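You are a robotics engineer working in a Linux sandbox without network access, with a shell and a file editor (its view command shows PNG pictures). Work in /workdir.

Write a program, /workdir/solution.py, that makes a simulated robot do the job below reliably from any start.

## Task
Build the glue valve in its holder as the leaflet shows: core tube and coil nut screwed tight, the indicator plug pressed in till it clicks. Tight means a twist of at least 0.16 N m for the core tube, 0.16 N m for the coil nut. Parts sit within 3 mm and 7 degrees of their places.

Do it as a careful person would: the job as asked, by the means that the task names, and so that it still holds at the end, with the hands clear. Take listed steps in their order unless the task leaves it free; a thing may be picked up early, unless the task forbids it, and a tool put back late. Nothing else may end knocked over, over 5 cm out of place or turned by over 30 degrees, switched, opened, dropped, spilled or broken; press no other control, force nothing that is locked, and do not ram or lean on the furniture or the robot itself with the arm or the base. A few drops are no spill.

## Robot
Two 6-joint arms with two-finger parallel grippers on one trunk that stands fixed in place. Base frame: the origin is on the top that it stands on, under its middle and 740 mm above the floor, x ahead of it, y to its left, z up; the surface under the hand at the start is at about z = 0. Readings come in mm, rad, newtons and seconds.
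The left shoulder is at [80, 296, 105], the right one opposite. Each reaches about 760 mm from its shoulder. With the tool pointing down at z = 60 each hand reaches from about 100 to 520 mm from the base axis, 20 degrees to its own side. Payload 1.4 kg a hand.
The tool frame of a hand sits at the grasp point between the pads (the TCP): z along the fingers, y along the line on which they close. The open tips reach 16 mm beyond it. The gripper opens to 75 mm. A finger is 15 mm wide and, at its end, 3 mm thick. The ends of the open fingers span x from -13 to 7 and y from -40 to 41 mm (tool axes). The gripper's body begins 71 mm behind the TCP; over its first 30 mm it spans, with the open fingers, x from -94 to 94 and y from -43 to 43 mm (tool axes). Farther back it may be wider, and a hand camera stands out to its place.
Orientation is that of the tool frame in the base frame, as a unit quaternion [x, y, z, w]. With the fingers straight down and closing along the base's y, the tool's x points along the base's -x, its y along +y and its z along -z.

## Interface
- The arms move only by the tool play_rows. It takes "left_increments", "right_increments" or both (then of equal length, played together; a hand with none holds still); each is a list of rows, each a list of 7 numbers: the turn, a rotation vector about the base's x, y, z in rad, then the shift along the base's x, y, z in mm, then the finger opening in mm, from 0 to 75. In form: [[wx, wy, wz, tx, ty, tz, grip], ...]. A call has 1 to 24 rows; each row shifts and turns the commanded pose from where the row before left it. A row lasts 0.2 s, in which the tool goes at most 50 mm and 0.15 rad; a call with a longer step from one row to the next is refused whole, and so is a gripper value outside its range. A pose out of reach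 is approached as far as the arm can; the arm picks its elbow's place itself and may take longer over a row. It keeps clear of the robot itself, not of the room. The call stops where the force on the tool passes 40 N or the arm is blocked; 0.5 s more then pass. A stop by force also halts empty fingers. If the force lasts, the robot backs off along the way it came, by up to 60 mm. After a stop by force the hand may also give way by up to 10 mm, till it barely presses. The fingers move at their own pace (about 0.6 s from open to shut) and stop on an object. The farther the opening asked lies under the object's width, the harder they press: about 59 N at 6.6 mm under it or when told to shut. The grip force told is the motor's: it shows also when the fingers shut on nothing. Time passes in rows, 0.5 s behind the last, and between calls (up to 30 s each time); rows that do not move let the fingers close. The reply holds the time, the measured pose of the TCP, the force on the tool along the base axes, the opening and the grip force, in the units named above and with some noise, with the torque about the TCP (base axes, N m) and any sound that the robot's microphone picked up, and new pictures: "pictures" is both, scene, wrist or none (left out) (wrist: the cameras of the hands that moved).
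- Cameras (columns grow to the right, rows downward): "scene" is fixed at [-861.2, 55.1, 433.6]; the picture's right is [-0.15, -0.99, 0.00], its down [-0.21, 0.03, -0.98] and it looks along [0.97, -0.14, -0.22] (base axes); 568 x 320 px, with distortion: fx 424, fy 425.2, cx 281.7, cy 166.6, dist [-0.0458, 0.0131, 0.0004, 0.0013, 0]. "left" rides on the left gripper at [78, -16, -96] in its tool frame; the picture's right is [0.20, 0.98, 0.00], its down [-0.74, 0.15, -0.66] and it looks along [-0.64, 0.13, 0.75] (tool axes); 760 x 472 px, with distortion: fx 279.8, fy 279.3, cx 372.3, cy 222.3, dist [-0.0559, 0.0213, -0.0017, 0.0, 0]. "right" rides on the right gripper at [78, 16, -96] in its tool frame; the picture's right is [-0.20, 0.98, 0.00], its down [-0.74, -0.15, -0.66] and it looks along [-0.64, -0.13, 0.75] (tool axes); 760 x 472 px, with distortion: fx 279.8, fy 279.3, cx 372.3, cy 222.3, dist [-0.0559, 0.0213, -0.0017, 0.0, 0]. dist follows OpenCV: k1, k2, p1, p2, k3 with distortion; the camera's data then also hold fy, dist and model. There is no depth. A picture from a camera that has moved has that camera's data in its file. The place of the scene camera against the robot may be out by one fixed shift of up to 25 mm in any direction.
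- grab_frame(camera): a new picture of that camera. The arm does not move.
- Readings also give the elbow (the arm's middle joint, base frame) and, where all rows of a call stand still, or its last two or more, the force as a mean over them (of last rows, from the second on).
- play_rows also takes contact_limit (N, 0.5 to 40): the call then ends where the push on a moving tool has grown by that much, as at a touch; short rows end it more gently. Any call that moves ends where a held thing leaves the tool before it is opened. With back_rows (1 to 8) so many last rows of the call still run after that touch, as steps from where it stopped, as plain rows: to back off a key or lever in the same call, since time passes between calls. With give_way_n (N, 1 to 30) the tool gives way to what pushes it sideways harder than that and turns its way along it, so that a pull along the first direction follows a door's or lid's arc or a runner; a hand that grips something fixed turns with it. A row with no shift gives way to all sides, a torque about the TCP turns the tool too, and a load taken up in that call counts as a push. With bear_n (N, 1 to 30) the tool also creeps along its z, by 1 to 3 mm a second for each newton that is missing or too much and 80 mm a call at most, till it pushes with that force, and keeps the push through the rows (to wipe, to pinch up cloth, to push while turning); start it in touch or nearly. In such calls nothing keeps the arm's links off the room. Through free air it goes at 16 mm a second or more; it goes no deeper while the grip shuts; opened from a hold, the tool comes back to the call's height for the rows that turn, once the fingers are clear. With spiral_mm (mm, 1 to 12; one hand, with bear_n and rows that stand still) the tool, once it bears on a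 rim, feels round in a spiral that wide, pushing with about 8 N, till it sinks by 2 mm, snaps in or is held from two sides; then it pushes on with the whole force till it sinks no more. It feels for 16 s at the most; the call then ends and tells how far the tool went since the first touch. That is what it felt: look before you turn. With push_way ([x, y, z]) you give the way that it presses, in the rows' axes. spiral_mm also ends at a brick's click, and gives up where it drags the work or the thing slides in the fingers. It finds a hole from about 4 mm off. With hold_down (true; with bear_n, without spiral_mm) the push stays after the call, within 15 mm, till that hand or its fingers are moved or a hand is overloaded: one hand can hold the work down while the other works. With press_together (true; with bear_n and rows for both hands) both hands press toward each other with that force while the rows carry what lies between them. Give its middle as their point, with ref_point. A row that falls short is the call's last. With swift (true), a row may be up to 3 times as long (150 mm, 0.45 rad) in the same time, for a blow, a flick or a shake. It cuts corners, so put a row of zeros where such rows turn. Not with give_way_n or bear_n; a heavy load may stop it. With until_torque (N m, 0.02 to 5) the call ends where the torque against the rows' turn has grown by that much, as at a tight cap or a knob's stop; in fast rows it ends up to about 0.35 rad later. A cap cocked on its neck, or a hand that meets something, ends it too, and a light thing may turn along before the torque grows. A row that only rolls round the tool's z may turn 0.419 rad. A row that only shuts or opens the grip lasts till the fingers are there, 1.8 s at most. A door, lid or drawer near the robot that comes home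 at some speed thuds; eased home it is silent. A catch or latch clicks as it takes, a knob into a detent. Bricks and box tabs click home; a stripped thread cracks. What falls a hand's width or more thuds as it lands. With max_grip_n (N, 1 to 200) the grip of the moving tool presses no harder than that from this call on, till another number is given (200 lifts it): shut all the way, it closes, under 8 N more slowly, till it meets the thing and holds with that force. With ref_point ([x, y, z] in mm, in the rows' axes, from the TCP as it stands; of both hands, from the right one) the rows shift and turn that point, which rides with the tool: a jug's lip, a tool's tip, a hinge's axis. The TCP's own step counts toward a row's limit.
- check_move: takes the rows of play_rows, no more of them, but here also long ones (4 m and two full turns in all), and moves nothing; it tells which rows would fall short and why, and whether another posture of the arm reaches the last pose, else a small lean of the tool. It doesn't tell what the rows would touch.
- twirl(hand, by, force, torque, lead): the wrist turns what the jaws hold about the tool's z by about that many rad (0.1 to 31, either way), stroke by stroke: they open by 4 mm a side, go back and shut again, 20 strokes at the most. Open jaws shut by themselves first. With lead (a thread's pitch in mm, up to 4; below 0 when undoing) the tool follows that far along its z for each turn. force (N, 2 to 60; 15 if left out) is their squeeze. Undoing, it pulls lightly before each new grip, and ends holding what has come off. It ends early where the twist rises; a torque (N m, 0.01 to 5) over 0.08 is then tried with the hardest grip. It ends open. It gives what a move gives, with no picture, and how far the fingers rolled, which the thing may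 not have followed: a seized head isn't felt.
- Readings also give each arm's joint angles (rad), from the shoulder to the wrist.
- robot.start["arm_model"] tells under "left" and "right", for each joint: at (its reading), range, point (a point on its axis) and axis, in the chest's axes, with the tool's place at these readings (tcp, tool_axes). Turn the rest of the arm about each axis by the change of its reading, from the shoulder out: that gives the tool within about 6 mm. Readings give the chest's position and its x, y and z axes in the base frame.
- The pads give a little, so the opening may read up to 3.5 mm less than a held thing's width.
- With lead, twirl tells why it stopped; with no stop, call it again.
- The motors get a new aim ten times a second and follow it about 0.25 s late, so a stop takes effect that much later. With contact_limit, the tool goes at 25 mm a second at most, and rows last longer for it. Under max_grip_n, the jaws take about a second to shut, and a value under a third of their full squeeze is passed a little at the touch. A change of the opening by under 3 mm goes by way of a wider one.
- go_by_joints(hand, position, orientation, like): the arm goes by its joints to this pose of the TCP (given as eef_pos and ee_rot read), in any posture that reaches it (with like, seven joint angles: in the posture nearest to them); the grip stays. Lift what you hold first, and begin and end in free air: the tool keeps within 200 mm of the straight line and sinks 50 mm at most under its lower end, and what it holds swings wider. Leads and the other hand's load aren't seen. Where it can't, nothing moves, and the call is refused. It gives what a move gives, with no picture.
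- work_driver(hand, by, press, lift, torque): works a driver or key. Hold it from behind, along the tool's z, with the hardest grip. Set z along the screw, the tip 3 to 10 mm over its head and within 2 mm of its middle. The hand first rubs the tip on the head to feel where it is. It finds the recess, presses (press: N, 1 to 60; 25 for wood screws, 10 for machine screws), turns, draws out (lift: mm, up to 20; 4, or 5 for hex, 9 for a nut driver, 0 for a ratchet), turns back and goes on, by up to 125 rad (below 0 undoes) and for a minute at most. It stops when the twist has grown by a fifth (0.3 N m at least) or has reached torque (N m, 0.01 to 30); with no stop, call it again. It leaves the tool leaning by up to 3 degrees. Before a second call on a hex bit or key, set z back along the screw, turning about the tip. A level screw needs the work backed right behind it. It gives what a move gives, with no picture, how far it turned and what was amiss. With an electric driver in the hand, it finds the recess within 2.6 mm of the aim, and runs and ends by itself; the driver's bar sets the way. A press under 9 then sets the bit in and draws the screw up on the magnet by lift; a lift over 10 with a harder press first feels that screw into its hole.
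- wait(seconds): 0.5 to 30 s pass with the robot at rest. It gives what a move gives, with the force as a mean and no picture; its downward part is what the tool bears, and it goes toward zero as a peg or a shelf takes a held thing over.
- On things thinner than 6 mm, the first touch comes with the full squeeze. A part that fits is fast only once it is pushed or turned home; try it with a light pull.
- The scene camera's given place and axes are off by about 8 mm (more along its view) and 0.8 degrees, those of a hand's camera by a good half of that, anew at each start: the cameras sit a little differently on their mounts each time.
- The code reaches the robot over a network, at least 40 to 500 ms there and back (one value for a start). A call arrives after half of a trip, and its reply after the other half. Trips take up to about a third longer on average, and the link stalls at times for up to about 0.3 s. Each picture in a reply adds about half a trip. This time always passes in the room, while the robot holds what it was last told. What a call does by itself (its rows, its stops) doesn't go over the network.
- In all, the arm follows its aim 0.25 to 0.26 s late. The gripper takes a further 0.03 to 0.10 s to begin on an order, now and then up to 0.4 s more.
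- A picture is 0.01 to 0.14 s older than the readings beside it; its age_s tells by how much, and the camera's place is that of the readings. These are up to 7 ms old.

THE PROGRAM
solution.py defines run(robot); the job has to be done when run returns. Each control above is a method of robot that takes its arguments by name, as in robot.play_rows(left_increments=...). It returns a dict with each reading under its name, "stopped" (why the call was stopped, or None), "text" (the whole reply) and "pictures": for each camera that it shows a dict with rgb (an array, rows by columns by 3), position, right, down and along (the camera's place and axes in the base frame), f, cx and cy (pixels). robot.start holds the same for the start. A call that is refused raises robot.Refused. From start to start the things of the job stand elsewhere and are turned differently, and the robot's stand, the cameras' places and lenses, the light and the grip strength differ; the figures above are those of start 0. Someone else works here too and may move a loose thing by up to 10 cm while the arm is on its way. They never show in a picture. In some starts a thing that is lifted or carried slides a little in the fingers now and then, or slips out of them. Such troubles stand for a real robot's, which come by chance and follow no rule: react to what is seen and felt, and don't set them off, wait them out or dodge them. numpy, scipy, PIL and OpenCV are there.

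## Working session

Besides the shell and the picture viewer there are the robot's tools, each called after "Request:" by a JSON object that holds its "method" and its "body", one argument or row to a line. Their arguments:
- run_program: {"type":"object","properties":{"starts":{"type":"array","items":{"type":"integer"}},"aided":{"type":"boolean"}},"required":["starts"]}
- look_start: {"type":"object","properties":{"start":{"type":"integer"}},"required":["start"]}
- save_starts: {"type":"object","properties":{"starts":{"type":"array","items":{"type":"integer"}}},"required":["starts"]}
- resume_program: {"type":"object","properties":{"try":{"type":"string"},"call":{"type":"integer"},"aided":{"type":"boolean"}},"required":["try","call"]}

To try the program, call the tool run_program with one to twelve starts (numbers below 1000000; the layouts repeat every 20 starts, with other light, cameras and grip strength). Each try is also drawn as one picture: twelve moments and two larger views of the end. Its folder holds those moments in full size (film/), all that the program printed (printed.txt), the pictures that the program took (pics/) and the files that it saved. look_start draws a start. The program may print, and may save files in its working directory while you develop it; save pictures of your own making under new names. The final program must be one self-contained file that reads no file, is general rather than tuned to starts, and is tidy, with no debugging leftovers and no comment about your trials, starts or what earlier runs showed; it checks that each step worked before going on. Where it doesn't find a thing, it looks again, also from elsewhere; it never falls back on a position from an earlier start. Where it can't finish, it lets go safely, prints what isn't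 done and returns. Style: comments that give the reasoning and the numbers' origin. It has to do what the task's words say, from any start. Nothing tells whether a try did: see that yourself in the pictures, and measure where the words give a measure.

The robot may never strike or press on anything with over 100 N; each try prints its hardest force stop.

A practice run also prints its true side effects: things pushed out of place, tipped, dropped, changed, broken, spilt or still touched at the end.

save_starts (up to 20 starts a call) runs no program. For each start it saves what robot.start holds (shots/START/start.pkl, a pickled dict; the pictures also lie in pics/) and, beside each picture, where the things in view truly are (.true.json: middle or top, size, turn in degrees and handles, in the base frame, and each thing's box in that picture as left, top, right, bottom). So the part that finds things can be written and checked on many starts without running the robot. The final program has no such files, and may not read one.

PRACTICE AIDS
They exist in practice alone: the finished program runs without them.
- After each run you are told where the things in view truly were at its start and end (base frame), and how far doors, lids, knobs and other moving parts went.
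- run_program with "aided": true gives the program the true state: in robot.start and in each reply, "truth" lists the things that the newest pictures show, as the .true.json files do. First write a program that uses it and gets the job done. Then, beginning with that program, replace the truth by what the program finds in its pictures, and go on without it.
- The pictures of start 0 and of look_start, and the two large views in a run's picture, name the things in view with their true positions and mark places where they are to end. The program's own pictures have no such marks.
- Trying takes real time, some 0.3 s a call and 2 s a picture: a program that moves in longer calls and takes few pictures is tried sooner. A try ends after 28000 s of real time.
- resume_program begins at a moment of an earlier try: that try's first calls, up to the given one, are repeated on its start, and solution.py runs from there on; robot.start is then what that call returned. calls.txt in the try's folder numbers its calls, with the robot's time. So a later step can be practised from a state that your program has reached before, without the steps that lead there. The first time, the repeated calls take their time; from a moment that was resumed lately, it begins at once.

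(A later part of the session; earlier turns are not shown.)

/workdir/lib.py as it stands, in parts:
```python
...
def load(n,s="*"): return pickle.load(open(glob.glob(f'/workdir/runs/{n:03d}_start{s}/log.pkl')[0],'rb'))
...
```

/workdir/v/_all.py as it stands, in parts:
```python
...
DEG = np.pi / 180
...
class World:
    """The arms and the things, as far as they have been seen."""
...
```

```bash
cd /workdir; cat src/j_motion.py src/k_plan.py; cat dev/log.py dev/common.py dev/steps.py dev/e2.py lib.py
```

```text
# ---------------------------------------------------------------- moving

LAG = np.array([.4, .9, .85, .7, .8, .75]) * DEG    # how far friction keeps each joint behind its aim
LEVER = np.array([380, 380, 300, 240, 170, 90.])     # about how many mm of the hand a rad of each joint moves


class Rig:
    """The robot's controls, for arms that stick and trail."""

    def __init__(self, robot):
        self.robot, self.reply, self.world = robot, robot.start, World(robot.start)
        for arm in self.world.arms.values():
            arm.aim, arm.grip = arm.q, 75.
            arm.lag = np.array([LAG, LAG])          # going up, going down
            arm.kick = 1.15 * arm.lag               # the pulse that just starts a joint

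    def call(self, control, **arguments):
        self.reply = getattr(self.robot, control)(**arguments)
        for arm in self.world.arms.values():
            arm.read(self.reply)
        return self.reply

    def play(self, arm, aims, **options):
        """Give the motors these aims, one a row. Returns why the robot stopped, if it did."""
        path = [arm.aim]
        for aim in aims:
            change = change_to(*arm.links.tool(np.array([aim, path[-1]])))
            n = int(max(norm(change[:3]) / 45, norm(change[3:]) / .14)) + 1     # the limits of a row
            path += list(np.linspace(path[-1], aim, n + 1)[1:])
        poses = arm.links.tool(np.array(path))
        rows = [[*map(float, np.roll(change_to(b, a), 3)), float(arm.grip)] for a, b in zip(poses, poses[1:])]
        for first in range(0, len(rows), 24):
            self.call('play_rows', **{arm.name + '_increments': rows[first:first + 24]}, **options)
            if self.reply['stopped']:
                arm.aim = arm.q
                return self.reply['stopped']
        arm.aim = path[-1]

    def follow(self, arm, path, **options):
        """Lead the joints through these postures, each aim ahead by the joint's lag."""
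        path = np.vstack([arm.q, path])
        aims, way, mark = [], np.zeros(6), path[0]
        for q in path[1:]:
            clear = abs(q - mark) > .1 * DEG
            way, mark = np.where(clear, np.sign(q - mark), way), np.where(clear, q, mark)
            aims.append(q + way * np.where(way > 0, *arm.lag))
        aims = [np.clip(aim, *(arm.links.range + [.004, -.004]).T) for aim in aims]
        aims = [aim if abs(arm.links.angles(arm.links.tool(aim)) - aim).max() < .01 else q for aim, q in zip(aims, path[1:])]
        return self.play(arm, aims + aims[-1:], **options)

    def pulse(self, arm, wanted):
        """Move joints by fractions of a degree.

        A joint that is pulled steadily breaks loose with a jump of 0.3 degrees. A short pull
        that is taken back moves it by about 0.7 of what lies beyond a threshold; the
        thresholds are learnt from what each pulse did.
        """
        before, way = arm.q, np.sign(wanted)
        side = (way < 0).astype(int), np.arange(6)
        beyond = np.minimum(abs(wanted) / .7, abs(wanted) + .15 * DEG)
        size = arm.kick[side] + beyond
        self.play(arm, [before + way * size] * 2 + [before + wanted])
        done = (arm.q - before) * way
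        short = abs(wanted) - done + np.where(done < .04 * DEG, .06 * DEG, 0)
        arm.kick[side] = np.clip(arm.kick[side] + abs(way) * np.clip(.9 * short, -.3 * DEG, .3 * DEG), .3 * LAG, 2.5 * LAG)

    def settle(self, arm, goal, point=None, mm=.3, degrees=.6, height=.8, tries=8):
        """Bring the tool to a pose. `point` (tool frame) is what has to be right to `mm` sideways."""
        point = pose(np.zeros(3) if point is None else point)
        scale = 1 / np.r_[mm, mm, height, np.full(3, degrees * DEG)]
        subsets = np.array(list(itertools.product((0, 1), repeat=6)))
        for k in range(tries + 1):
            T = arm.T
            miss = change_to(goal @ point, T @ point) * scale
            if max(norm(miss[:2]), abs(miss[2]), norm(miss[3:])) < 1:
                return True
            if k == tries:
                return False
            # Each joint that moves adds an error of its own, so move as few as will do.
            J = scale[:, None] * (carry(T[:3, :3] @ point[:3, 3]) @ arm.links.jacobian(arm.q))
            A = J * subsets[:, None, :]
            steps = np.linalg.solve(A.transpose(0, 2, 1) @ A + np.eye(6), (miss @ A)[..., None])[..., 0]
            scatter = norm(J.T) * (.04 * DEG + .15 * abs(steps)) * subsets
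            self.pulse(arm, steps[(norm(miss - steps @ J.T) ** 2 + norm(scatter) ** 2).argmin()])

    def line(self, arm, goal, step=8., **options):
        """Go straight to a pose, `step` mm a row."""
        T = arm.T
        change = change_to(goal, T)
        n = int(max(norm(change[:3]) / step, norm(change[3:]) * 200 / step)) + 1
        path = arm.angles(np.array([nudge(T, change * k / n) for k in range(1, n + 1)]))
        if arm.links.slack(path).min() < 0:
            raise Trouble('a straight move leaves the reach of the %s arm' % arm.name)
        return self.follow(arm, path, **options)

    def held_by(self, arm):
        return next((name for name, carrier in self.world.carrier.items() if carrier is arm), None)

    def room(self, arm, q):
        """For postures: the distance from all known things, and the height above the bench."""
        held = self.held_by(arm)
        balls = hand_balls(arm.opening)
        if held:
            balls = np.vstack([balls, moved_balls(self.world.belief.value[held], part_points(held))])
        balls = np.concatenate([moved_balls(arm.tool(q), balls), link_balls(arm, q)[:, 2:]], 1)
        gap = np.minimum(gap_to(self.world.placed(but=[held]) + [(POLE, np.eye(4))], balls), self.gap_to_other_arm(arm, balls))
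        return np.c_[gap, height_of(balls)]

    def gap_to_other_arm(self, arm, balls):
        other, = set(self.world.arms.values()) - {arm}
        theirs = np.vstack([moved_balls(other.T, hand_balls(other.opening)[::3]), moved_balls(other.T, PALM), link_balls(other, other.q)])
        mine = balls[:, (balls[0, :, 3] > 10) | (np.arange(balls.shape[1]) % 5 == 0), None]
        return (norm(mine[..., :3] - theirs[:, :3]) - mine[..., 3] - theirs[:, 3]).min((1, 2)) - 10

    def route(self, arm, goal):
        """Postures from here to `goal` that keep 20 mm from things and 75 mm above the bench.

        The height clears any loose part, wherever someone may have put it. Both margins
        shrink toward the ends. Detours lift the hand by leaning the shoulder back.
        """
        ends = np.array([arm.q, goal])
        at_ends, chance = self.room(arm, ends), np.random.default_rng(0)
        lifts = [(a, b) for a in (0, 8, 16, 28) for b in (0, 8, 16, 28)]
        detours = [ends - np.outer(lift, [0, DEG, 0, 0, 0, 0]) for lift in sorted(lifts, key=sum)]
        detours += [ends + chance.normal([0, -.4, 0, 0, 0, 0], [.2, .5, .3, .4, .2, .5], (2, 6)) * k / 150 for k in range(20, 220)]
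        for via in detours:
            corners = [ends[0], *via, ends[1]]
            path = np.vstack([np.linspace(a, b, int(norm((b - a) * LEVER) / 12) + 2)[1:] for a, b in zip(corners, corners[1:])])
            if arm.links.slack(via).min() < min(2, arm.links.slack(ends).min()):
                continue
            from_ends = norm(arm.tool(path)[:, None, :3, 3] - arm.tool(ends)[:, :3, 3])
            needed = np.minimum([20, 75], (at_ends - 1 + from_ends[..., None] * [.1, .4]).min(1))
            if (self.room(arm, path) > needed).all():
                return corners
        raise Trouble('no free way for the %s arm' % arm.name)

    def travel(self, arm, goal):
        """Go to a posture through free air, slowly near both ends."""
        corners = np.array(self.route(arm, goal))
        marks = np.r_[0, np.cumsum(norm(np.diff(corners, axis=0) * LEVER) + 1e-6)]
        steps, s = list(marks[1:]), 0
        while (s := s + min(42, 8 + .6 * min(s, marks[-1] - s))) < marks[-1] - 3:
            if abs(marks - s).min() > 4:
                steps.append(s)
        steps = np.unique(np.round(steps, 3))
        stopped = self.follow(arm, np.array([np.interp(steps, marks, joint) for joint in corners.T]).T)
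        if stopped:
            raise Trouble('the %s arm was stopped on its way: %s' % (arm.name, stopped))

    def fingers(self, arm, opening, force=200):
        arm.grip = opening
        self.play(arm, [arm.aim], max_grip_n=force)

    def picture(self, arm):
        self.play(arm, [arm.aim], pictures='wrist')
        return self.reply['pictures'][arm.name]

    def look(self, arm):
        """Take a picture and correct the poses of all that it shows."""
        shot = Shot(self.picture(arm), arm)
        self.world.track(shot)
        return shot


# ---------------------------------------------------------------- where parts go, and how to hold them

class Step:
    """How a part goes in. Heights are those of its origin over the bench, on the holder's axis.

    clear: it passes over what is built so far. entry: the close fit begins. release: the fingers
    let go. seat: it ends. grips: (height of the pads on it, its width there, directions).
    """

    def __init__(self, clear, entry, release, seat, grips, yaws=None, squeeze=30):
        self.clear, self.entry, self.release, self.seat = clear, entry, release, seat
        self.grips, self.yaws, self.squeeze = grips, yaws, squeeze


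ANY = range(0, 360, 10)
STEPS = {
    'body': Step(40, 35.8, 24.5, 24.5, [(21, 36, (0, 180))], yaws=(0,)),
    'nozzle': Step(66, 39.7, 34.5, 10, [(33.5, 13, ANY)], squeeze=20),
    'needle': Step(66, 45.7, 36, 32.5, [(34, 12.6, ANY)]),
    'spring': Step(86, 80.5, 73, 72.5, [(15, 12, ANY)], squeeze=8),
    'tube': Step(96, 60.5, 57, 50.5, [(25, 17.8, ANY)]),
    'coil': Step(121, 100.5, 65.5, 65.5, [(13, 36, (0, 20, 40, 140, 160, 180, 200, 220, 320, 340))], yaws=(180,)),
    'nut': Step(121, 115.5, 113, 101.5, [(11, 27, ANY)]),
    'plug': Step(106, 91.5, 82.5, 82.5, [(22, 18, (0, 180))], yaws=(0, 180)),
}
PAD = np.array([2.3, 0, 10])        # the middle of a pad's end, in the tool frame
SOCKET = 32.8                       # from the coil's axis to the middle of its socket


def lifted(T, heights):
    """Poses (..., 4, 4) raised by each of some heights: (..., n, 4, 4)."""
    return pose(np.outer(heights, Z)) @ T[..., None, :, :]


def grasp_poses(height, directions, leans):
    """Tool poses in a part's frame: (direction, lean, 4, 4). The pads stay parallel to its axis."""
    return pose(height * Z) @ turn(Z, directions)[:, None] @ turn(Y, 180 - np.array(leans)) @ pose(-PAD)


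class Planner:
    LEANS = np.arange(-60, 61, 7.5)

    def __init__(self, rig):
        self.rig, self.world = rig, rig.world

    def place_of(self, name, height, yaw=0):
        aside = -SOCKET if name == 'plug' else 0
        return self.world.at('holder') @ pose((aside, 0, height)) @ turn(Z, yaw)

    def cost(self, arm, poses, opening, but):
        """How poorly an arm can run through each row of tool poses; infinite if it can't."""
        shape, poses = poses.shape[:-3], poses.reshape(-1, *poses.shape[-3:])
        q = arm.angles(poses)
        slack = np.minimum(arm.links.slack(q), np.nan_to_num(q[..., 2]) / DEG - 30).min(1)
        ok = (slack > 2.5) & (abs(np.diff(q, axis=1)).max((1, 2)) < 1)
        cost = np.full(len(poses), np.inf)
        if ok.any():
            things = self.world.placed(but) + [(POLE, np.eye(4))]
            balls = moved_balls(poses[ok], hand_balls(opening))
            tips, rest = np.split(balls, [2 * len(FINGER)], axis=2)
            rest = np.concatenate([rest, link_balls(arm, q[ok])[:, :, 3:]], 2)
            gap = np.minimum(gap_to(things, tips), height_of(tips) + 3).min(1)
            wide = np.minimum(gap_to(things, rest), height_of(rest)).min(1)
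            reach = norm(poses[ok, 0, :2, 3] - arm.links.base[:2])
            posture = (q[ok, 0, 4] / DEG / 40) ** 2 + (q[ok, 0, 5] / DEG / 90) ** 2 + (np.maximum(reach - 380, 0) / 100) ** 2
            with np.errstate(divide='ignore'):
                cost[ok] = posture + 3 / slack[ok] + 3 / np.maximum(gap - .8, 0) + 10 / np.maximum(wide - 6, 0)
        return cost.reshape(shape)

    def direct(self, name):
        """The best (cost, arm, grasp, yaw in the valve, width) that takes a part straight to its place."""
        step, T, best = STEPS[name], self.world.at(name), (np.inf,)
        for arm, (height, width, directions) in itertools.product(self.world.arms.values(), step.grips):
            grasps = grasp_poses(height, directions, self.LEANS)
            pick = self.cost(arm, lifted(T @ grasps, (0, 14, 30)), width + 16, [name])
            pick += (self.LEANS / 30) ** 2
            for yaw in step.yaws or (0,):
                low = self.place_of(name, step.release, yaw) @ grasps
                place = self.cost(arm, lifted(low, np.linspace(0, step.clear - step.release, 3)), width + 6, [name])
                total = pick + (place if step.yaws else place.min(0))
                d, k = np.unravel_index(total.argmin(), total.shape)
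                if total[d, k] < best[0]:
                    spin = yaw if step.yaws else directions[place[:, k].argmin()] - directions[d]
                    best = total[d, k], arm, grasps[d, k], spin, width
        return best
import pickle, time, os, traceback
np.set_printoptions(suppress=True,precision=2,linewidth=170)
class Logged:
    def __init__(s,robot): s._r=robot; s.start=robot.start; s.Refused=robot.Refused; s.log=[dict(call='start',args={},rep=robot.start,h=None,tag=None)]; s.t0=time.time(); s.truth={}; s.base=0
    def __getattr__(s,k):
        def f(**a):
            rep=getattr(s._r,k)(**a); s.log.append(dict(call=k,args=a,rep=rep,h=a.get('camera'),tag=TAG[0]))
            for t in rep.get('truth') or []: s.truth[SHORT.get(t['name'],t['name'])]=t
            if rep['stopped'] or 'sound' in rep or 'short' in rep['text'] or 'hear' in rep['text']: print('   !',len(s.log)-1,k,rep['stopped'],'|',rep['text'].split('time_s')[0][:300].replace('\n',' '),rep.get('sound'))
            return rep
        return f
    def save(s): pickle.dump(s.log,open('log.pkl','wb')); print('calls',len(s.log)-1,'real',round(time.time()-s.t0),'sim',s.log[-1]['rep']['time_s'])
TAG=['']
SHORT={'valve body':'body','brass nozzle':'nozzle','armature needle':'needle','return spring':'spring','core tube':'tube','round coil':'coil','coil nut':'nut','indicator plug':'plug','valve parts block':'rack'}
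MMD=np.array([1,1,1,DEG,DEG,DEG])
def truth_pose(t):
    n=SHORT.get(t['name'],t['name']); c=np.array(t['centre']); R=turn(Z,t['yaw']+180*(n=='coil')); off={'body':7.3,'coil':13.5}.get(n,0)
    if t['tilt']>45: return pose(c)@R@turn(X,90)@pose((0,0,-t['size'][2]/2))
    return pose(c)@R@pose((-off,0,-t['size'][2]/2))
def draw(view,things,hiding=(),pad=14,size=420,text=None,gamma=.75,centre=None,mm=45):
    U=[view.outline(m,T,[t for j,t in enumerate(things) if j!=i]+list(hiding),2.5)[1] for i,(m,T) in enumerate(things)]
    c=view.pixels(centre); r=int(mm*280/norm(centre-view.eye)); k=size/(2*r); lo=c.astype(int)-r
    M=np.array([[k,0,(.5-lo[0])*k-.5],[0,k,(.5-lo[1])*k-.5]])
    im=cv2.warpAffine(np.ascontiguousarray(view.rgb[:,:,::-1]),M,(size,size),flags=cv2.INTER_CUBIC); im=(255*(im/255.)**gamma).astype(np.uint8)
    for uu,c in zip(U,[(0,255,0),(255,0,255),(0,255,255),(255,255,0),(0,0,255)]*4):
        for p in (uu-lo+.5)*k-.5:
            if 0<=min(p) and max(p)<size: cv2.circle(im,(int(round(p[0]*4)),int(round(p[1]*4))),3,c,-1,cv2.LINE_AA,2)
    im=cv2.rotate(im,cv2.ROTATE_180)
    if text: cv2.putText(im,str(text),(3,15),0,.5,(0,0,0),3); cv2.putText(im,str(text),(3,15),0,.5,(255,255,255),1)
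    return im
def show(g,shot,name,text=''):
    W=g.world; R=g.robot; n=len(R.log)-1+R.base; os.makedirs('o',exist_ok=True); c=apply(W.at(name),corners_of(MODELS[name]).mean(0))
    cv2.imwrite(f'o/{n:04d}.png',draw(shot,W.placed(),[shot.own_hand],centre=c,text=f'{n} {shot.arm.name[0]} {name} {text}'))
    f=shot.seen.get(name); sd=np.sqrt(W.belief.cov(against(W.frame(name),W.frame('holder'))).diagonal()[:3])
    print(n,text,name,{k:f'{v.quality:.2f}/{v.surprise:.1f}' for k,v in shot.seen.items() if k in(name,'holder') or v.quality<.35},'in holder',change_to(inv(W.at('holder'))@W.at(name),np.eye(4))[:3],'tilt',angle_between(W.at(name)[:3,2],Z).round(1),'sd',sd)
def checkpoint(g,tag):
    r,rep=g.robot,g.reply; g.robot=g.reply=None; n=len(r.log)-1+r.base
    pickle.dump((n,dict(g.__dict__)),open(f'ck_{tag}.pkl','wb')) if 0 else pickle.dump((n,g.world.belief.value,g.world.belief.P,{k:v and v.name for k,v in g.world.carrier.items()},{h:{k:v for k,v in a.__dict__.items() if k not in('belief','links')} for h,a in g.world.arms.items()},{k:v for k,v in g.world.__dict__.items() if k not in('belief','arms','carrier')}),open(f'ck_{tag}.pkl','wb'))
    g.robot,g.reply=r,rep; print('CHECKPOINT',tag,n)
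def restore(R,path):
    import glob
    first=pickle.load(open(glob.glob('/workdir/shots/%d/start.pkl'%(int(path.split('_start')[1].split('/')[0])))[0],'rb')) if 0 else None
    n,value,P,car,arms,rest=pickle.load(open(path,'rb')); st=R.start; R.start=pickle.load(open(os.path.dirname(path)+'/first.pkl','rb')); pickle.dump(R.start,open('first.pkl','wb')); g=Rig(R); R.start=st; R.base=n; W=g.world
    W.belief.value.update(value); W.belief.P=P; W.carrier={k:v and W.arms[v] for k,v in car.items()}; W.__dict__.update(rest)
    for h,d in arms.items(): W.arms[h].__dict__.update(d)
    return g
def stance(arm,az,r,z,pitch,roll=0):
    a=az*-np.sign(arm.links.base[1])
    return arm.angles(pose((*arm.links.base[:2],z))@turn(Z,a)@pose((r,0,0))@turn(Y,-pitch)@turn(Z,roll)@turn(Y,180))
def dev_survey(R):
    pickle.dump(R.start,open('first.pkl','wb')); g=Rig(R); W=g.world; shots=[]
    for arm in W.arms.values(): g.travel(arm,stance(arm,0,190,160,3))
    for arm in W.arms.values():
        P=[]
        for a in[(-10,190,165,3),(25,190,165,3),(60,190,165,3),(60,250,235,22),(25,250,235,22),(-10,250,235,22)]:
            g.travel(arm,stance(arm,*a)); P.append(g.picture(arm)); shots.append(Shot(P[-1],arm))
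        W.learn_camera(arm,P); g.travel(arm,stance(arm,0,190,160,3))
    G=[(*x[0],sh) for sh in shots if (x:=holder_guesses(W,sh))]; sc,fit,sh0=max(G,key=lambda g:g[0]); T=fit.T
    sight=T[:3,3]-sh0.eye; p=sh0.eye+sight*sh0.eye[2]/-sight[2]
    W.set_down('holder',pose(p)@turn(Z,heading(T[:,0])),spread((30,30,.05),(.05,.05,8)))
    order=[sh0]+sorted([x for x in shots if x is not sh0],key=lambda x:(x.arm is not sh0.arm,norm(x.eye-p)))
    for sh in order: W.belief.fade((sh.arm.name,'rest'),0,np.diag(REST_SD**2)); W.track(sh)
    for n,t in R.truth.items():
        if n in MODELS: W.set_down(n,truth_pose(t),spread((3,3,.2),(.3,.3,2)))
    for sh in order: W.belief.fade((sh.arm.name,'rest'),0,np.diag(REST_SD**2)); W.track(sh,[n for n in W.carrier if n!='holder']); print({k:round(v.quality,2) for k,v in sh.seen.items()}) if sh is sh0 else 0
    for h in HANDS: W.belief.fade((h,'rest'),0,np.diag(REST_SD**2))
    print('holder',W.at('holder')[:3,3],heading(W.at('holder')[:,0])); checkpoint(g,'survey'); return g
def truth(g,name):
    t=g.robot.truth.get(name); print('   truth',name,t and (t['centre'],t['yaw'],t['tilt'],t['foot_top_z']),'believed',g.world.at(name)[:3,3])
def pick(g,name):
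    W=g.world; P=Planner(g); plan=P.direct(name); print(name,'plan',plan[0],plan[1:] and (plan[1].name,plan[3],angle_between(plan[2][:3,2],-Z)))
    _,arm,G,spin,width=plan; step=STEPS[name]
    for a in W.arms.values():
        if a is not arm and norm(a.q-stance(a,0,190,160,3))>.1: g.travel(a,stance(a,0,190,160,3))
    arm.grip=min(75,width+30); g.travel(arm,arm.angles(pose(40*Z)@W.at(name)@G) if arm.links.slack(arm.angles(pose(40*Z)@W.at(name)@G))>1 else arm.angles(pose(30*Z)@W.at(name)@G))
    show(g,g.look(arm),name,'over'); arm.grip=width+16
    g.line(arm,pose(14*Z)@W.at(name)@G); show(g,g.look(arm),name,'near')
    g.line(arm,W.at(name)@G,4); g.settle(arm,W.at(name)@G,PAD,.7,1.5,1); show(g,g.look(arm),name,'round'); g.settle(arm,W.at(name)@G,PAD,.5,1.5,1)
    g.fingers(arm,0,step.squeeze); print('   opening',arm.opening,g.reply[arm.name+'_grasp_force']); W.attach(name,arm)
    H=W.belief.value[name]; axis=H[:3,2]; c=apply(inv(G),PAD*0); mid=apply(H,apply(G,PAD)); fix=pose(mid*[1,0,1],rot(np.cross(axis,unit(axis*[1,0,1]))))@pose(-mid)
    W.belief.value[name]=fix@H; W.belief.loosen(name,spread((.3,.3,.3),(.7,1.5,1.5)))
    show(g,g.look(arm),name,'shut'); g.line(arm,pose(30*Z)@arm.T,5); W.belief.loosen(name,spread(.2,(.3,1,.3))); show(g,g.look(arm),name,'up'); truth(g,name)
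    return arm,spin
def above(g,arm,name,spin):
    W=g.world; P=Planner(g); step=STEPS[name]; goal=lambda z:P.place_of(name,z,spin)@inv(W.belief.value[name])
    g.travel(arm,arm.angles(goal(step.clear))); W.belief.loosen(name,spread(.2,(.3,.7,.3))); show(g,g.look(arm),name,'clear')
    def hover():
        q=arm.angles(goal(step.entry)); r=norm(goal(0)[:2,3]-arm.links.base[:2])-20; return arm.tool(q-[0,3.5/r,0,0,0,0]),r
    tip=apply(W.belief.value[name],(0,0,{'nozzle':21,'needle':15}.get(name,0)))
    if step.clear-step.entry>8: g.settle(arm,goal(step.clear),tip,.8,1.5,2); g.line(arm,hover()[0],4)
    for k in range(4):
        n=len(g.robot.log); ok=g.settle(arm,hover()[0],tip,.25,.7); n=len(g.robot.log)-n; show(g,g.look(arm),name,f'hover {ok} {n}')
        if g.settle(arm,hover()[0],tip,.35,1,1.2,tries=0): break
    truth(g,name); return goal,hover()[1]
def lower(g,arm,name,goal,r):
    W=g.world; step=STEPS[name]; q=arm.q.copy(); z=lambda:W.at(name)[2,3]
    g.follow(arm,[q+[0,d/r,0,0,0,0] for d in np.arange(1,z()-step.entry+5,1.)]); show(g,g.look(arm),name,'in'); print('   z',z(),'lag',(arm.aim-arm.q)/DEG,g.reply[arm.name+'_force'])
    if z()<step.entry-2:
        g.line(arm,goal(step.release-(2 if step.release==step.seat else 0)),3); show(g,g.look(arm),name,'down'); print('   z',z(),'lag',(arm.aim-arm.q)/DEG,g.reply[arm.name+'_force'])
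    truth(g,name)
def let_go(g,arm,name):
    W=g.world; step=STEPS[name]; g.play(arm,[arm.q]); W.attach(name,None); g.fingers(arm,arm.opening+10); 
    g.follow(arm,[arm.q-[0,d/330,0,0,0,0] for d in range(3,36,3)])
    yaw=heading((inv(W.at('holder'))@W.at(name))[:,0]); W.belief.put(name,Planner(g).place_of(name,step.seat,yaw),spread((.4,.4,2),(.5,.5,2)),W.frame('holder')[1]); show(g,g.look(arm),name,'left'); truth(g,name)
def run(robot):
    R=Logged(robot)
    try:
        g=dev_survey(R)
        for name in ('body','nozzle'):
            arm,spin=pick(g,name); goal,r=above(g,arm,name,spin); lower(g,arm,name,goal,r); let_go(g,arm,name); checkpoint(g,name)
    except Exception: traceback.print_exc()
    R.save()
import mk,pickle,glob,time,sys,json
from mont import mont
_s=mk.source(); open('/workdir/v/_all.py','w').write(_s)
exec(compile(_s,'/workdir/v/_all.py','exec'))
np.set_printoptions(suppress=True,precision=2,linewidth=170)
def load(n,s="*"): return pickle.load(open(glob.glob(f'/workdir/runs/{n:03d}_start{s}/log.pkl')[0],'rb'))
def survey(s): return load(8 if s<10 else 9,s)
def draw(view,things,hiding=(),pad=14,size=420,text=None,gamma=.75):
    U=[view.outline(m,T,[t for j,t in enumerate(things) if j!=i]+list(hiding),2.5)[1] for i,(m,T) in enumerate(things)]
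    u=np.vstack(U)
    if not len(u): u=np.array([[0,0],view.size])
    c=(u.min(0)+u.max(0))/2; r=int((u.max(0)-u.min(0)).max()/2+pad); k=size/(2*r); lo=c.astype(int)-r
    M=np.array([[k,0,(.5-lo[0])*k-.5],[0,k,(.5-lo[1])*k-.5]])
    im=cv2.warpAffine(np.ascontiguousarray(view.rgb[:,:,::-1]),M,(size,size),flags=cv2.INTER_CUBIC); im=(255*(im/255.)**gamma).astype(np.uint8)
    for uu,c in zip(U,[(0,255,0),(255,0,255),(0,255,255),(255,255,0),(0,0,255)]*4):
        for p in (uu-lo+.5)*k-.5: cv2.circle(im,(int(round(p[0]*4)),int(round(p[1]*4))),3,c,-1,cv2.LINE_AA,2)
    im=cv2.rotate(im,cv2.ROTATE_180)
    if text: cv2.putText(im,str(text),(3,15),0,.5,(0,0,0),3); cv2.putText(im,str(text),(3,15),0,.5,(255,255,255),1)
    return im
```

Request:
{"method": "run_program", "body": {
  "starts": [1],
  "aided": true
}}

```text
start 1: the program ran to its end; ended at 118 s after 58 calls; force stops 0; side effects: none; picture: runs/011_start1/film.png
truly, at the start (base frame, mm): valve body middle [300.0, -29.0, 18.0], turned -7.0 degrees; brass nozzle middle [322.0, -193.0, 17.0], turned -150.0 degrees; armature needle middle [388.0, 204.0, 6.0], turned -157.0 degrees; return spring middle [444.0, -7.0, 33.0], turned -88.0 degrees; round coil middle [396.0, -423.0, 18.0], turned -64.0 degrees; core tube middle [267.0, 41.0, 33.0], turned 31.0 degrees; coil nut middle [270.0, -185.0, 8.0], turned -136.0 degrees; indicator plug middle [446.0, -51.0, 39.0], turned -88.0 degrees; leaflet middle [613.0, -111.0, 133.0], turned -93.0 degrees; shim carton middle [680.0, 250.0, 26.0], turned -90.0 degrees; valve parts block middle [443.0, 15.0, 15.0], turned -88.0 degrees
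truly, at the end (base frame, mm): valve body middle [375.0, -177.0, 44.0], turned -90.0 degrees; brass nozzle middle [322.0, -193.0, 17.0], turned -150.0 degrees; armature needle middle [388.0, 204.0, 6.0], turned -157.0 degrees; return spring middle [444.0, -7.0, 33.0], turned -88.0 degrees; round coil middle [396.0, -423.0, 18.0], turned -64.0 degrees; core tube middle [267.0, 41.0, 33.0], turned 31.0 degrees; coil nut middle [270.0, -185.0, 8.0], turned -136.0 degrees; indicator plug middle [446.0, -51.0, 39.0], turned -88.0 degrees; valve parts block middle [443.0, 15.0, 15.0], turned -88.0 degrees; leaflet middle [613.0, -111.0, 133.0], turned -93.0 degrees; grease tub middle [680.0, -500.0, 37.0], turned -90.0 degrees; exchange valve middle [295.0, 720.0, 23.0], turned -90.0 degrees
(0.67), 'body': np.float64(0.7)}
holder [ 378.34 -169.76    0.  ] -90.12365315215033
CHECKPOINT survey 28
body plan 3.9481598905675934 ('right', 0, np.float64(0.0))
30 over body {'holder': '0.67/0.7', 'body': '0.63/1.1'} in holder [-142.26  -82.53   -0.03] tilt 0.0 sd [0.52 0.45 0.23]
32 near body {'holder': '0.55/0.6', 'body': '0.62/0.8'} in holder [-142.33  -82.55   -0.05] tilt 0.1 sd [0.46 0.41 0.23]
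36 round body {'holder': '0.54/1.2', 'body': '0.58/0.6'} in holder [-142.38  -82.58   -0.07] tilt 0.1 sd [0.43 0.38 0.22]
   opening 35.7 28.2
41 shut body {'holder': '0.50/1.1', 'body': '0.52/1.0', 'plug': '0.02/0.0'} in holder [-142.29  -82.57   -0.14] tilt 0.3 sd [0.43 0.39 0.33]
43 up body {'holder': '0.54/1.3', 'body': '0.53/0.5', 'plug': '0.33/0.2'} in holder [-140.86  -83.9    22.83] tilt 0.8 sd [0.41 0.38 0.37]
   truth body ([299.0, -31.0, 41.0], -7.0, 1, [22.0, 59.0]) believed [294.03 -29.07  22.88]
45 clear body {'holder': '0.62/1.7', 'body': '0.59/0.9', 'coil': '0.22/0.6'} in holder [ 2.9  -2.85 36.65] tilt 0.6 sd [0.23 0.29 0.48]
50 hover True 4 body {'holder': '0.64/1.1', 'body': '0.59/0.5', 'coil': '0.14/0.3'} in holder [-0.18  0.39 39.09] tilt 0.9 sd [0.2  0.26 0.44]
   truth body ([375.0, -177.0, 58.0], -90.0, 1, [39.0, 76.0]) believed [ 378.11 -169.52   39.12]
52 in body {'holder': '0.65/1.7', 'body': '0.53/0.5', 'coil': '0.03/0.1'} in holder [ 0.07 -0.39 30.11] tilt 1.0 sd [0.17 0.23 0.4 ]
   z 30.136602939197665 lag [ 0.06  0.64  0.03  0.17  0.09 -0.  ] [-0.3, 0.3, -0.8]
54 down body {'holder': '0.65/1.6', 'body': '0.53/0.5', 'coil': '0.04/0.1'} in holder [ 0.08 -0.23 25.65] tilt 0.1 sd [0.16 0.23 0.39]
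   z 25.674621870539124 lag [ 0.34 -0.62  1.29 -1.28  0.77  0.61] [1.6, 0.2, 3.1]
   truth body ([375.0, -177.0, 44.0], -90.0, 0, [26.0, 62.0]) believed [ 377.47 -169.7    25.67]
58 left body {'holder': '0.66/1.2', 'body': '0.64/0.8'} in holder [ 0.    0.03 25.83] tilt 0.1 sd [0.23 0.29 0.62]
   truth body ([375.0, -177.0, 44.0], -90.0, 0, [26.0, 62.0]) believed [ 377.72 -169.51   25.86]
CHECKPOINT body 58
nozzle plan inf ()
Traceback (most recent call last):
  File "solution.py", line 1218, in run
    arm,spin=pick(g,name); goal,r=above(g,arm,name,spin); lower(g,arm,name,goal,r); let_go(g,arm,name); checkpoint(g,name)
             ~~~~^^^^^^^^
  File "solution.py", line 1178, in pick
    _,arm,G,spin,width=plan; step=STEPS[name]
    ^^^^^^^^^^^^^^^^^^
ValueError: not enough values to unpack (expected 5, got 1)
calls 58 real 80 sim 117.6
```

```bash
cd /workdir; ls start0/pics; cat tab.py | head -30; cat mont.py; ls v | head -50
```

```text
000_left.json
000_left.png
000_right.json
000_right.png
000_scene.json
000_scene.png
import json,pickle,glob
for s in range(20):
    T={}
    for c in ['scene','left','right']:
        for t in json.load(open(f'shots/{s}/pics/000_{c}.true.json'))['things']:
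            T[t['name']]=t
    d=pickle.load(open(f'shots/{s}/start.pkl','rb'))
    print('==',s,d['left_eef_pos'],d['right_eef_pos'],d['pictures']['scene']['position'],d['pictures']['scene']['f'],d['pictures']['left']['f'],d['pictures']['left']['rgb'].shape)
    for n,t in T.items():
        print('  ',n,[int(x) for x in t['centre']],[int(x) for x in t['size']],int(t['yaw']),t['tilt'],{k:v for k,v in t.items() if k not in('name','centre','size','yaw','tilt','foot_top_z','box')} or '')
import sys,cv2,numpy as np
def mont(ims,cols,out,w=None):
    ims=[cv2.imread(i) if isinstance(i,str) else i for i in ims]
    if w: ims=[cv2.resize(i,(w,int(i.shape[0]*w/i.shape[1])),interpolation=cv2.INTER_AREA if w<i.shape[1] else cv2.INTER_CUBIC) for i in ims]
    H=max(i.shape[0] for i in ims);W=max(i.shape[1] for i in ims)
    rows=(len(ims)+cols-1)//cols
    M=np.zeros((rows*H,cols*W,3),np.uint8)
    for k,i in enumerate(ims):
        M[k//cols*H:k//cols*H+i.shape[0],k%cols*W:k%cols*W+i.shape[1]]=i
    cv2.imwrite(out,M)
if __name__=='__main__':
    mont(sys.argv[4:],int(sys.argv[2]),sys.argv[1],int(sys.argv[3]) or None)
_all.py
a.png
b.png
cal1.pkl
he.pkl
he1.pkl
hold.pkl
r5.pkl
```

```bash
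cd /workdir; python3 mont.py v/a.png 5 0 runs/011_start1/o/*.png; ls runs/011_start1 runs/011_start1/film
```

```text
runs/011_start1:
calls.txt
ck_body.pkl
ck_survey.pkl
film
film.png
first.pkl
log.pkl
o
pics
printed.txt
solution.py

runs/011_start1/film:
00_0s.png
01_13s.png
02_18s.png
03_30s.png
04_44s.png
05_52s.png
06_68s.png
07_74s.png
08_86s.png
09_101s.png
10_107s.png
11_118s.png
```

View /workdir/v/a.png

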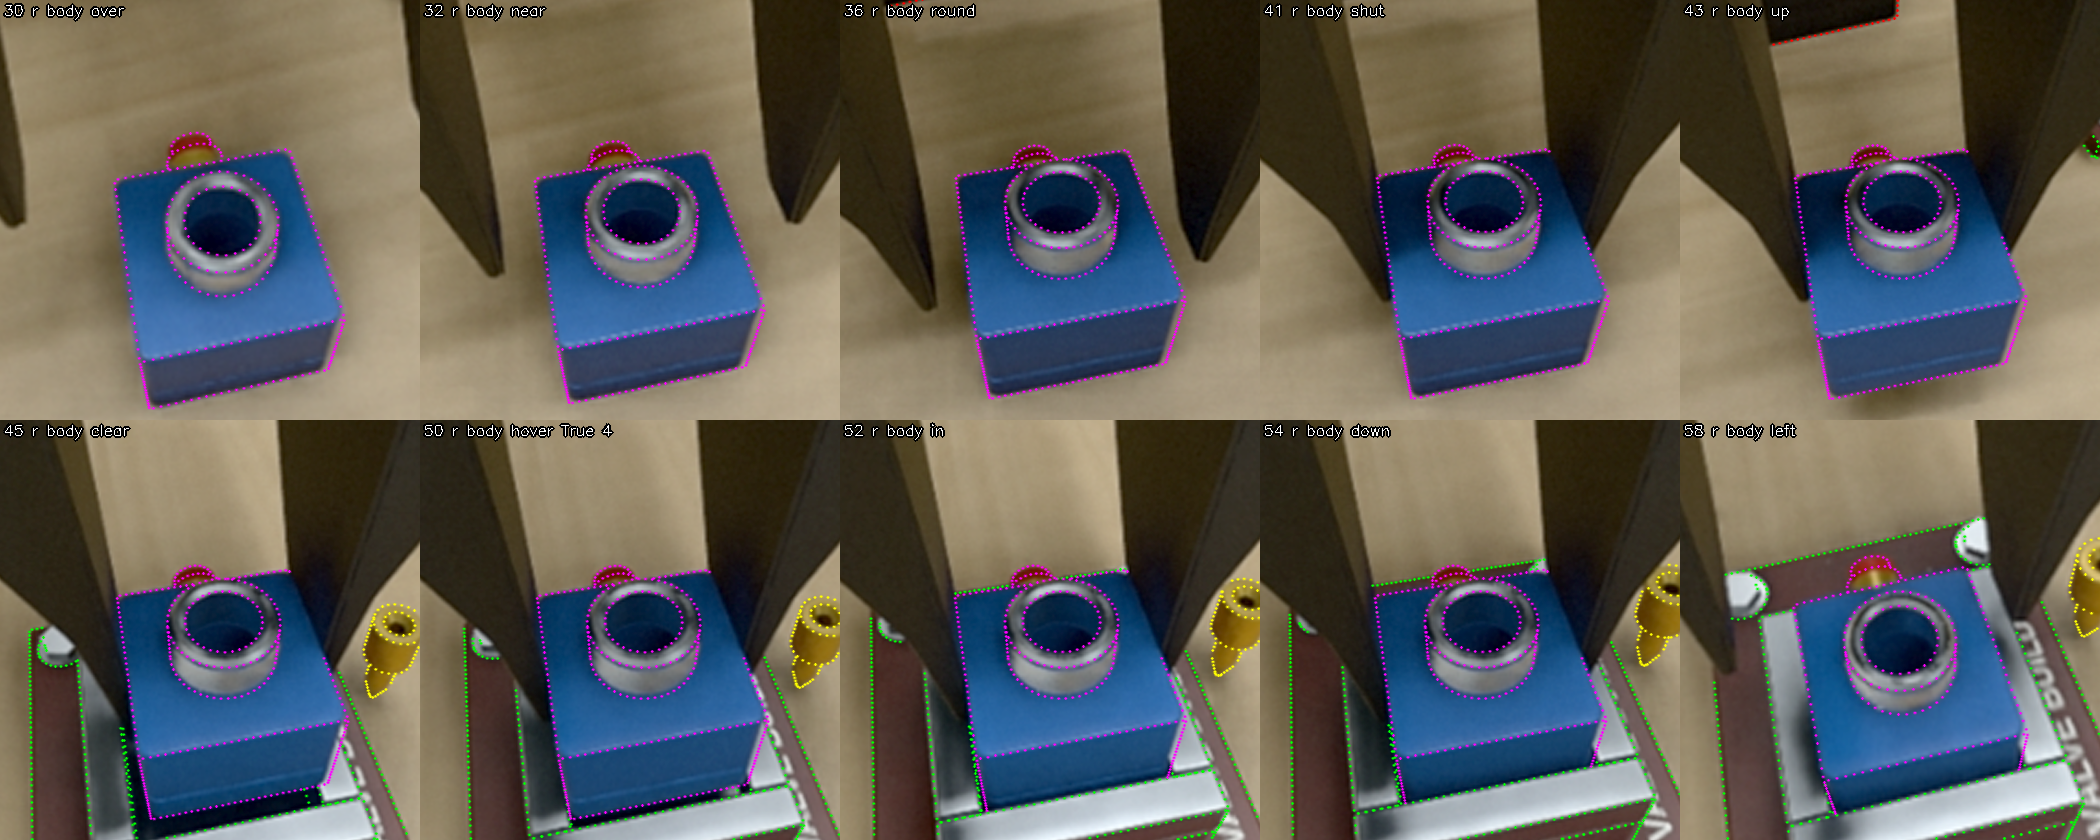

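```bash
cd /workdir; cat u13.py; cat u10.py | head -20; python3 - <<'E'
from lib import *
L=load(11); W=World(L[0]['rep'])
for a in W.arms.values(): print(a.name,(a.links.range/DEG).round(0).tolist(),a.links.links,a.links.base)
print(L[-1]['rep']['truth'][:3])
E
```

```text
from u10 import *
exec(open('dev/log.py').read()); exec(open('dev/common.py').read())
def scene(s):
    class F: start=survey(s)[0]['rep']
    g=Rig(F); W=g.world; W.set_down('holder',pose((*H[s][:2],0))@turn(Z,H[s][2]),spread(1,1))
    for n,t in truths(s).items():
        n=SHORT.get(n,n)
        if n in MODELS: W.set_down(n,truth_pose(t),spread(1,1))
    for a in W.arms.values(): a.q=stance(a,0,190,160,3)
    return g
if __name__=='__main__':
  for s in range(20):
    g=scene(s); P=Planner(g); o=[]; t=time.time()
    for n in PARTS:
        p=P.direct(n); o.append(f'{n[:3]} '+(f'{p[0]:4.1f}{p[1].name[0]}{angle_between(p[2][:3,2],-Z):3.0f}' if len(p)>1 else '  ----  '))
        g.world.set_down(n,P.place_of(n,STEPS[n].seat,(STEPS[n].yaws or [0])[0]),spread(1,1))
    print(f'{s:2d}',' | '.join(o),round(time.time()-t))
from lib import *
from shapes import truth_pose
H={0:(397,-130,-44),1:(379,-169,-90),2:(383,134,-90),3:(335,-19,-90),4:(373,-73,-90),5:(327,31,-90),6:(378,-135,-45),7:(368,36,-90),8:(368,133,-90),9:(390,-162,-90),10:(365,35,-90),11:(375,-169,-90),12:(303,-62,-45),13:(376,134,-90),14:(367,-75,-90),15:(377,23,-90),16:(327,27,-90),17:(330,-22,-90),18:(374,123,-90),19:(385,22,-90)}
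def truths(s):
    T={}
    for e in survey(s)[::-1]:
        for t in e['rep'].get('truth') or []: T[t['name']]=t
    return T
if __name__=='__main__':
  ims=[]
  for s in range(20):
    T=truths(s); Th=pose((*H[s][:2],0))@turn(Z,H[s][2]); l=T['leaflet']; im=np.full((400,480,3),255,np.uint8)
    px=lambda p:(int(240-p[1]*.4),int(385-p[0]*.45))
    def rect(c,sz,yaw,col): cv2.polylines(im,[np.array([px(apply(pose((c[0],c[1],0))@turn(Z,yaw),(a*sz[0]/2,b*sz[1]/2,0))) for a,b in((1,1),(1,-1),(-1,-1),(-1,1))])],True,col)
    rect(H[s],(124,88),H[s][2],(0,0,160))
    for n,t in T.items():
        rect(t['centre'],t['size'] if t['tilt']<45 else (13,48),t['yaw'],(0,0,0)); cv2.putText(im,n.split()[-1][:4],px(t['centre']),0,.4,(200,0,0))
    for y in(300,-300): cv2.ellipse(im,px((60,y)),(int(450*.4),int(450*.45)),0,0,360,(0,200,0)); cv2.circle(im,px((60,y)),10,(0,200,0))
    cv2.putText(im,str(s),(5,25),0,.8,(0,0,255),2); cv2.rectangle(im,(0,0),(479,399),(99,99,99)); ims.append(im)
    print(s,apply(inv(Th),l['centre'])[:2].round(),l['yaw']-H[s][2],end=' | ')
right [[-148.0, 173.0], [-88.0, 118.0], [2.0, 175.0], [-88.0, 88.0], [-88.0, 88.0], [-118.0, 118.0]] [[ 20.     0.    40.9 ]
 [  0.01   0.   264.01]
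 [-59.97  -0.   244.95]
 [ -0.07   0.    73.98]
 [ 43.99   0.   166.32]] [  59.9 -300.2   64.2]
left [[-173.0, 148.0], [-88.0, 118.0], [2.0, 175.0], [-88.0, 88.0], [-88.0, 88.0], [-118.0, 118.0]] [[ 20.     0.    40.9 ]
 [  0.     0.   263.99]
 [-60.08  -0.   244.98]
 [ -0.    -0.    74.06]
 [ 44.01   0.   166.32]] [ 59.9 299.8  64.2]
[{'name': 'valve body', 'centre': [375.0, -177.0, 44.0], 'size': [50.0, 36.0, 36.0], 'yaw': -90.0, 'tilt': 0, 'foot_top_z': [26.0, 62.0]}, {'name': 'brass nozzle', 'centre': [322.0, -193.0, 17.0], 'size': [13.0, 13.0, 34.0], 'yaw': -150.0, 'tilt': 0, 'foot_top_z': [0.0, 34.0]}, {'name': 'armature needle', 'centre': [388.0, 204.0, 6.0], 'size': [13.0, 13.0, 48.0], 'yaw': -157.0, 'tilt': 90, 'foot_top_z': [0.0, 13.0]}]
```

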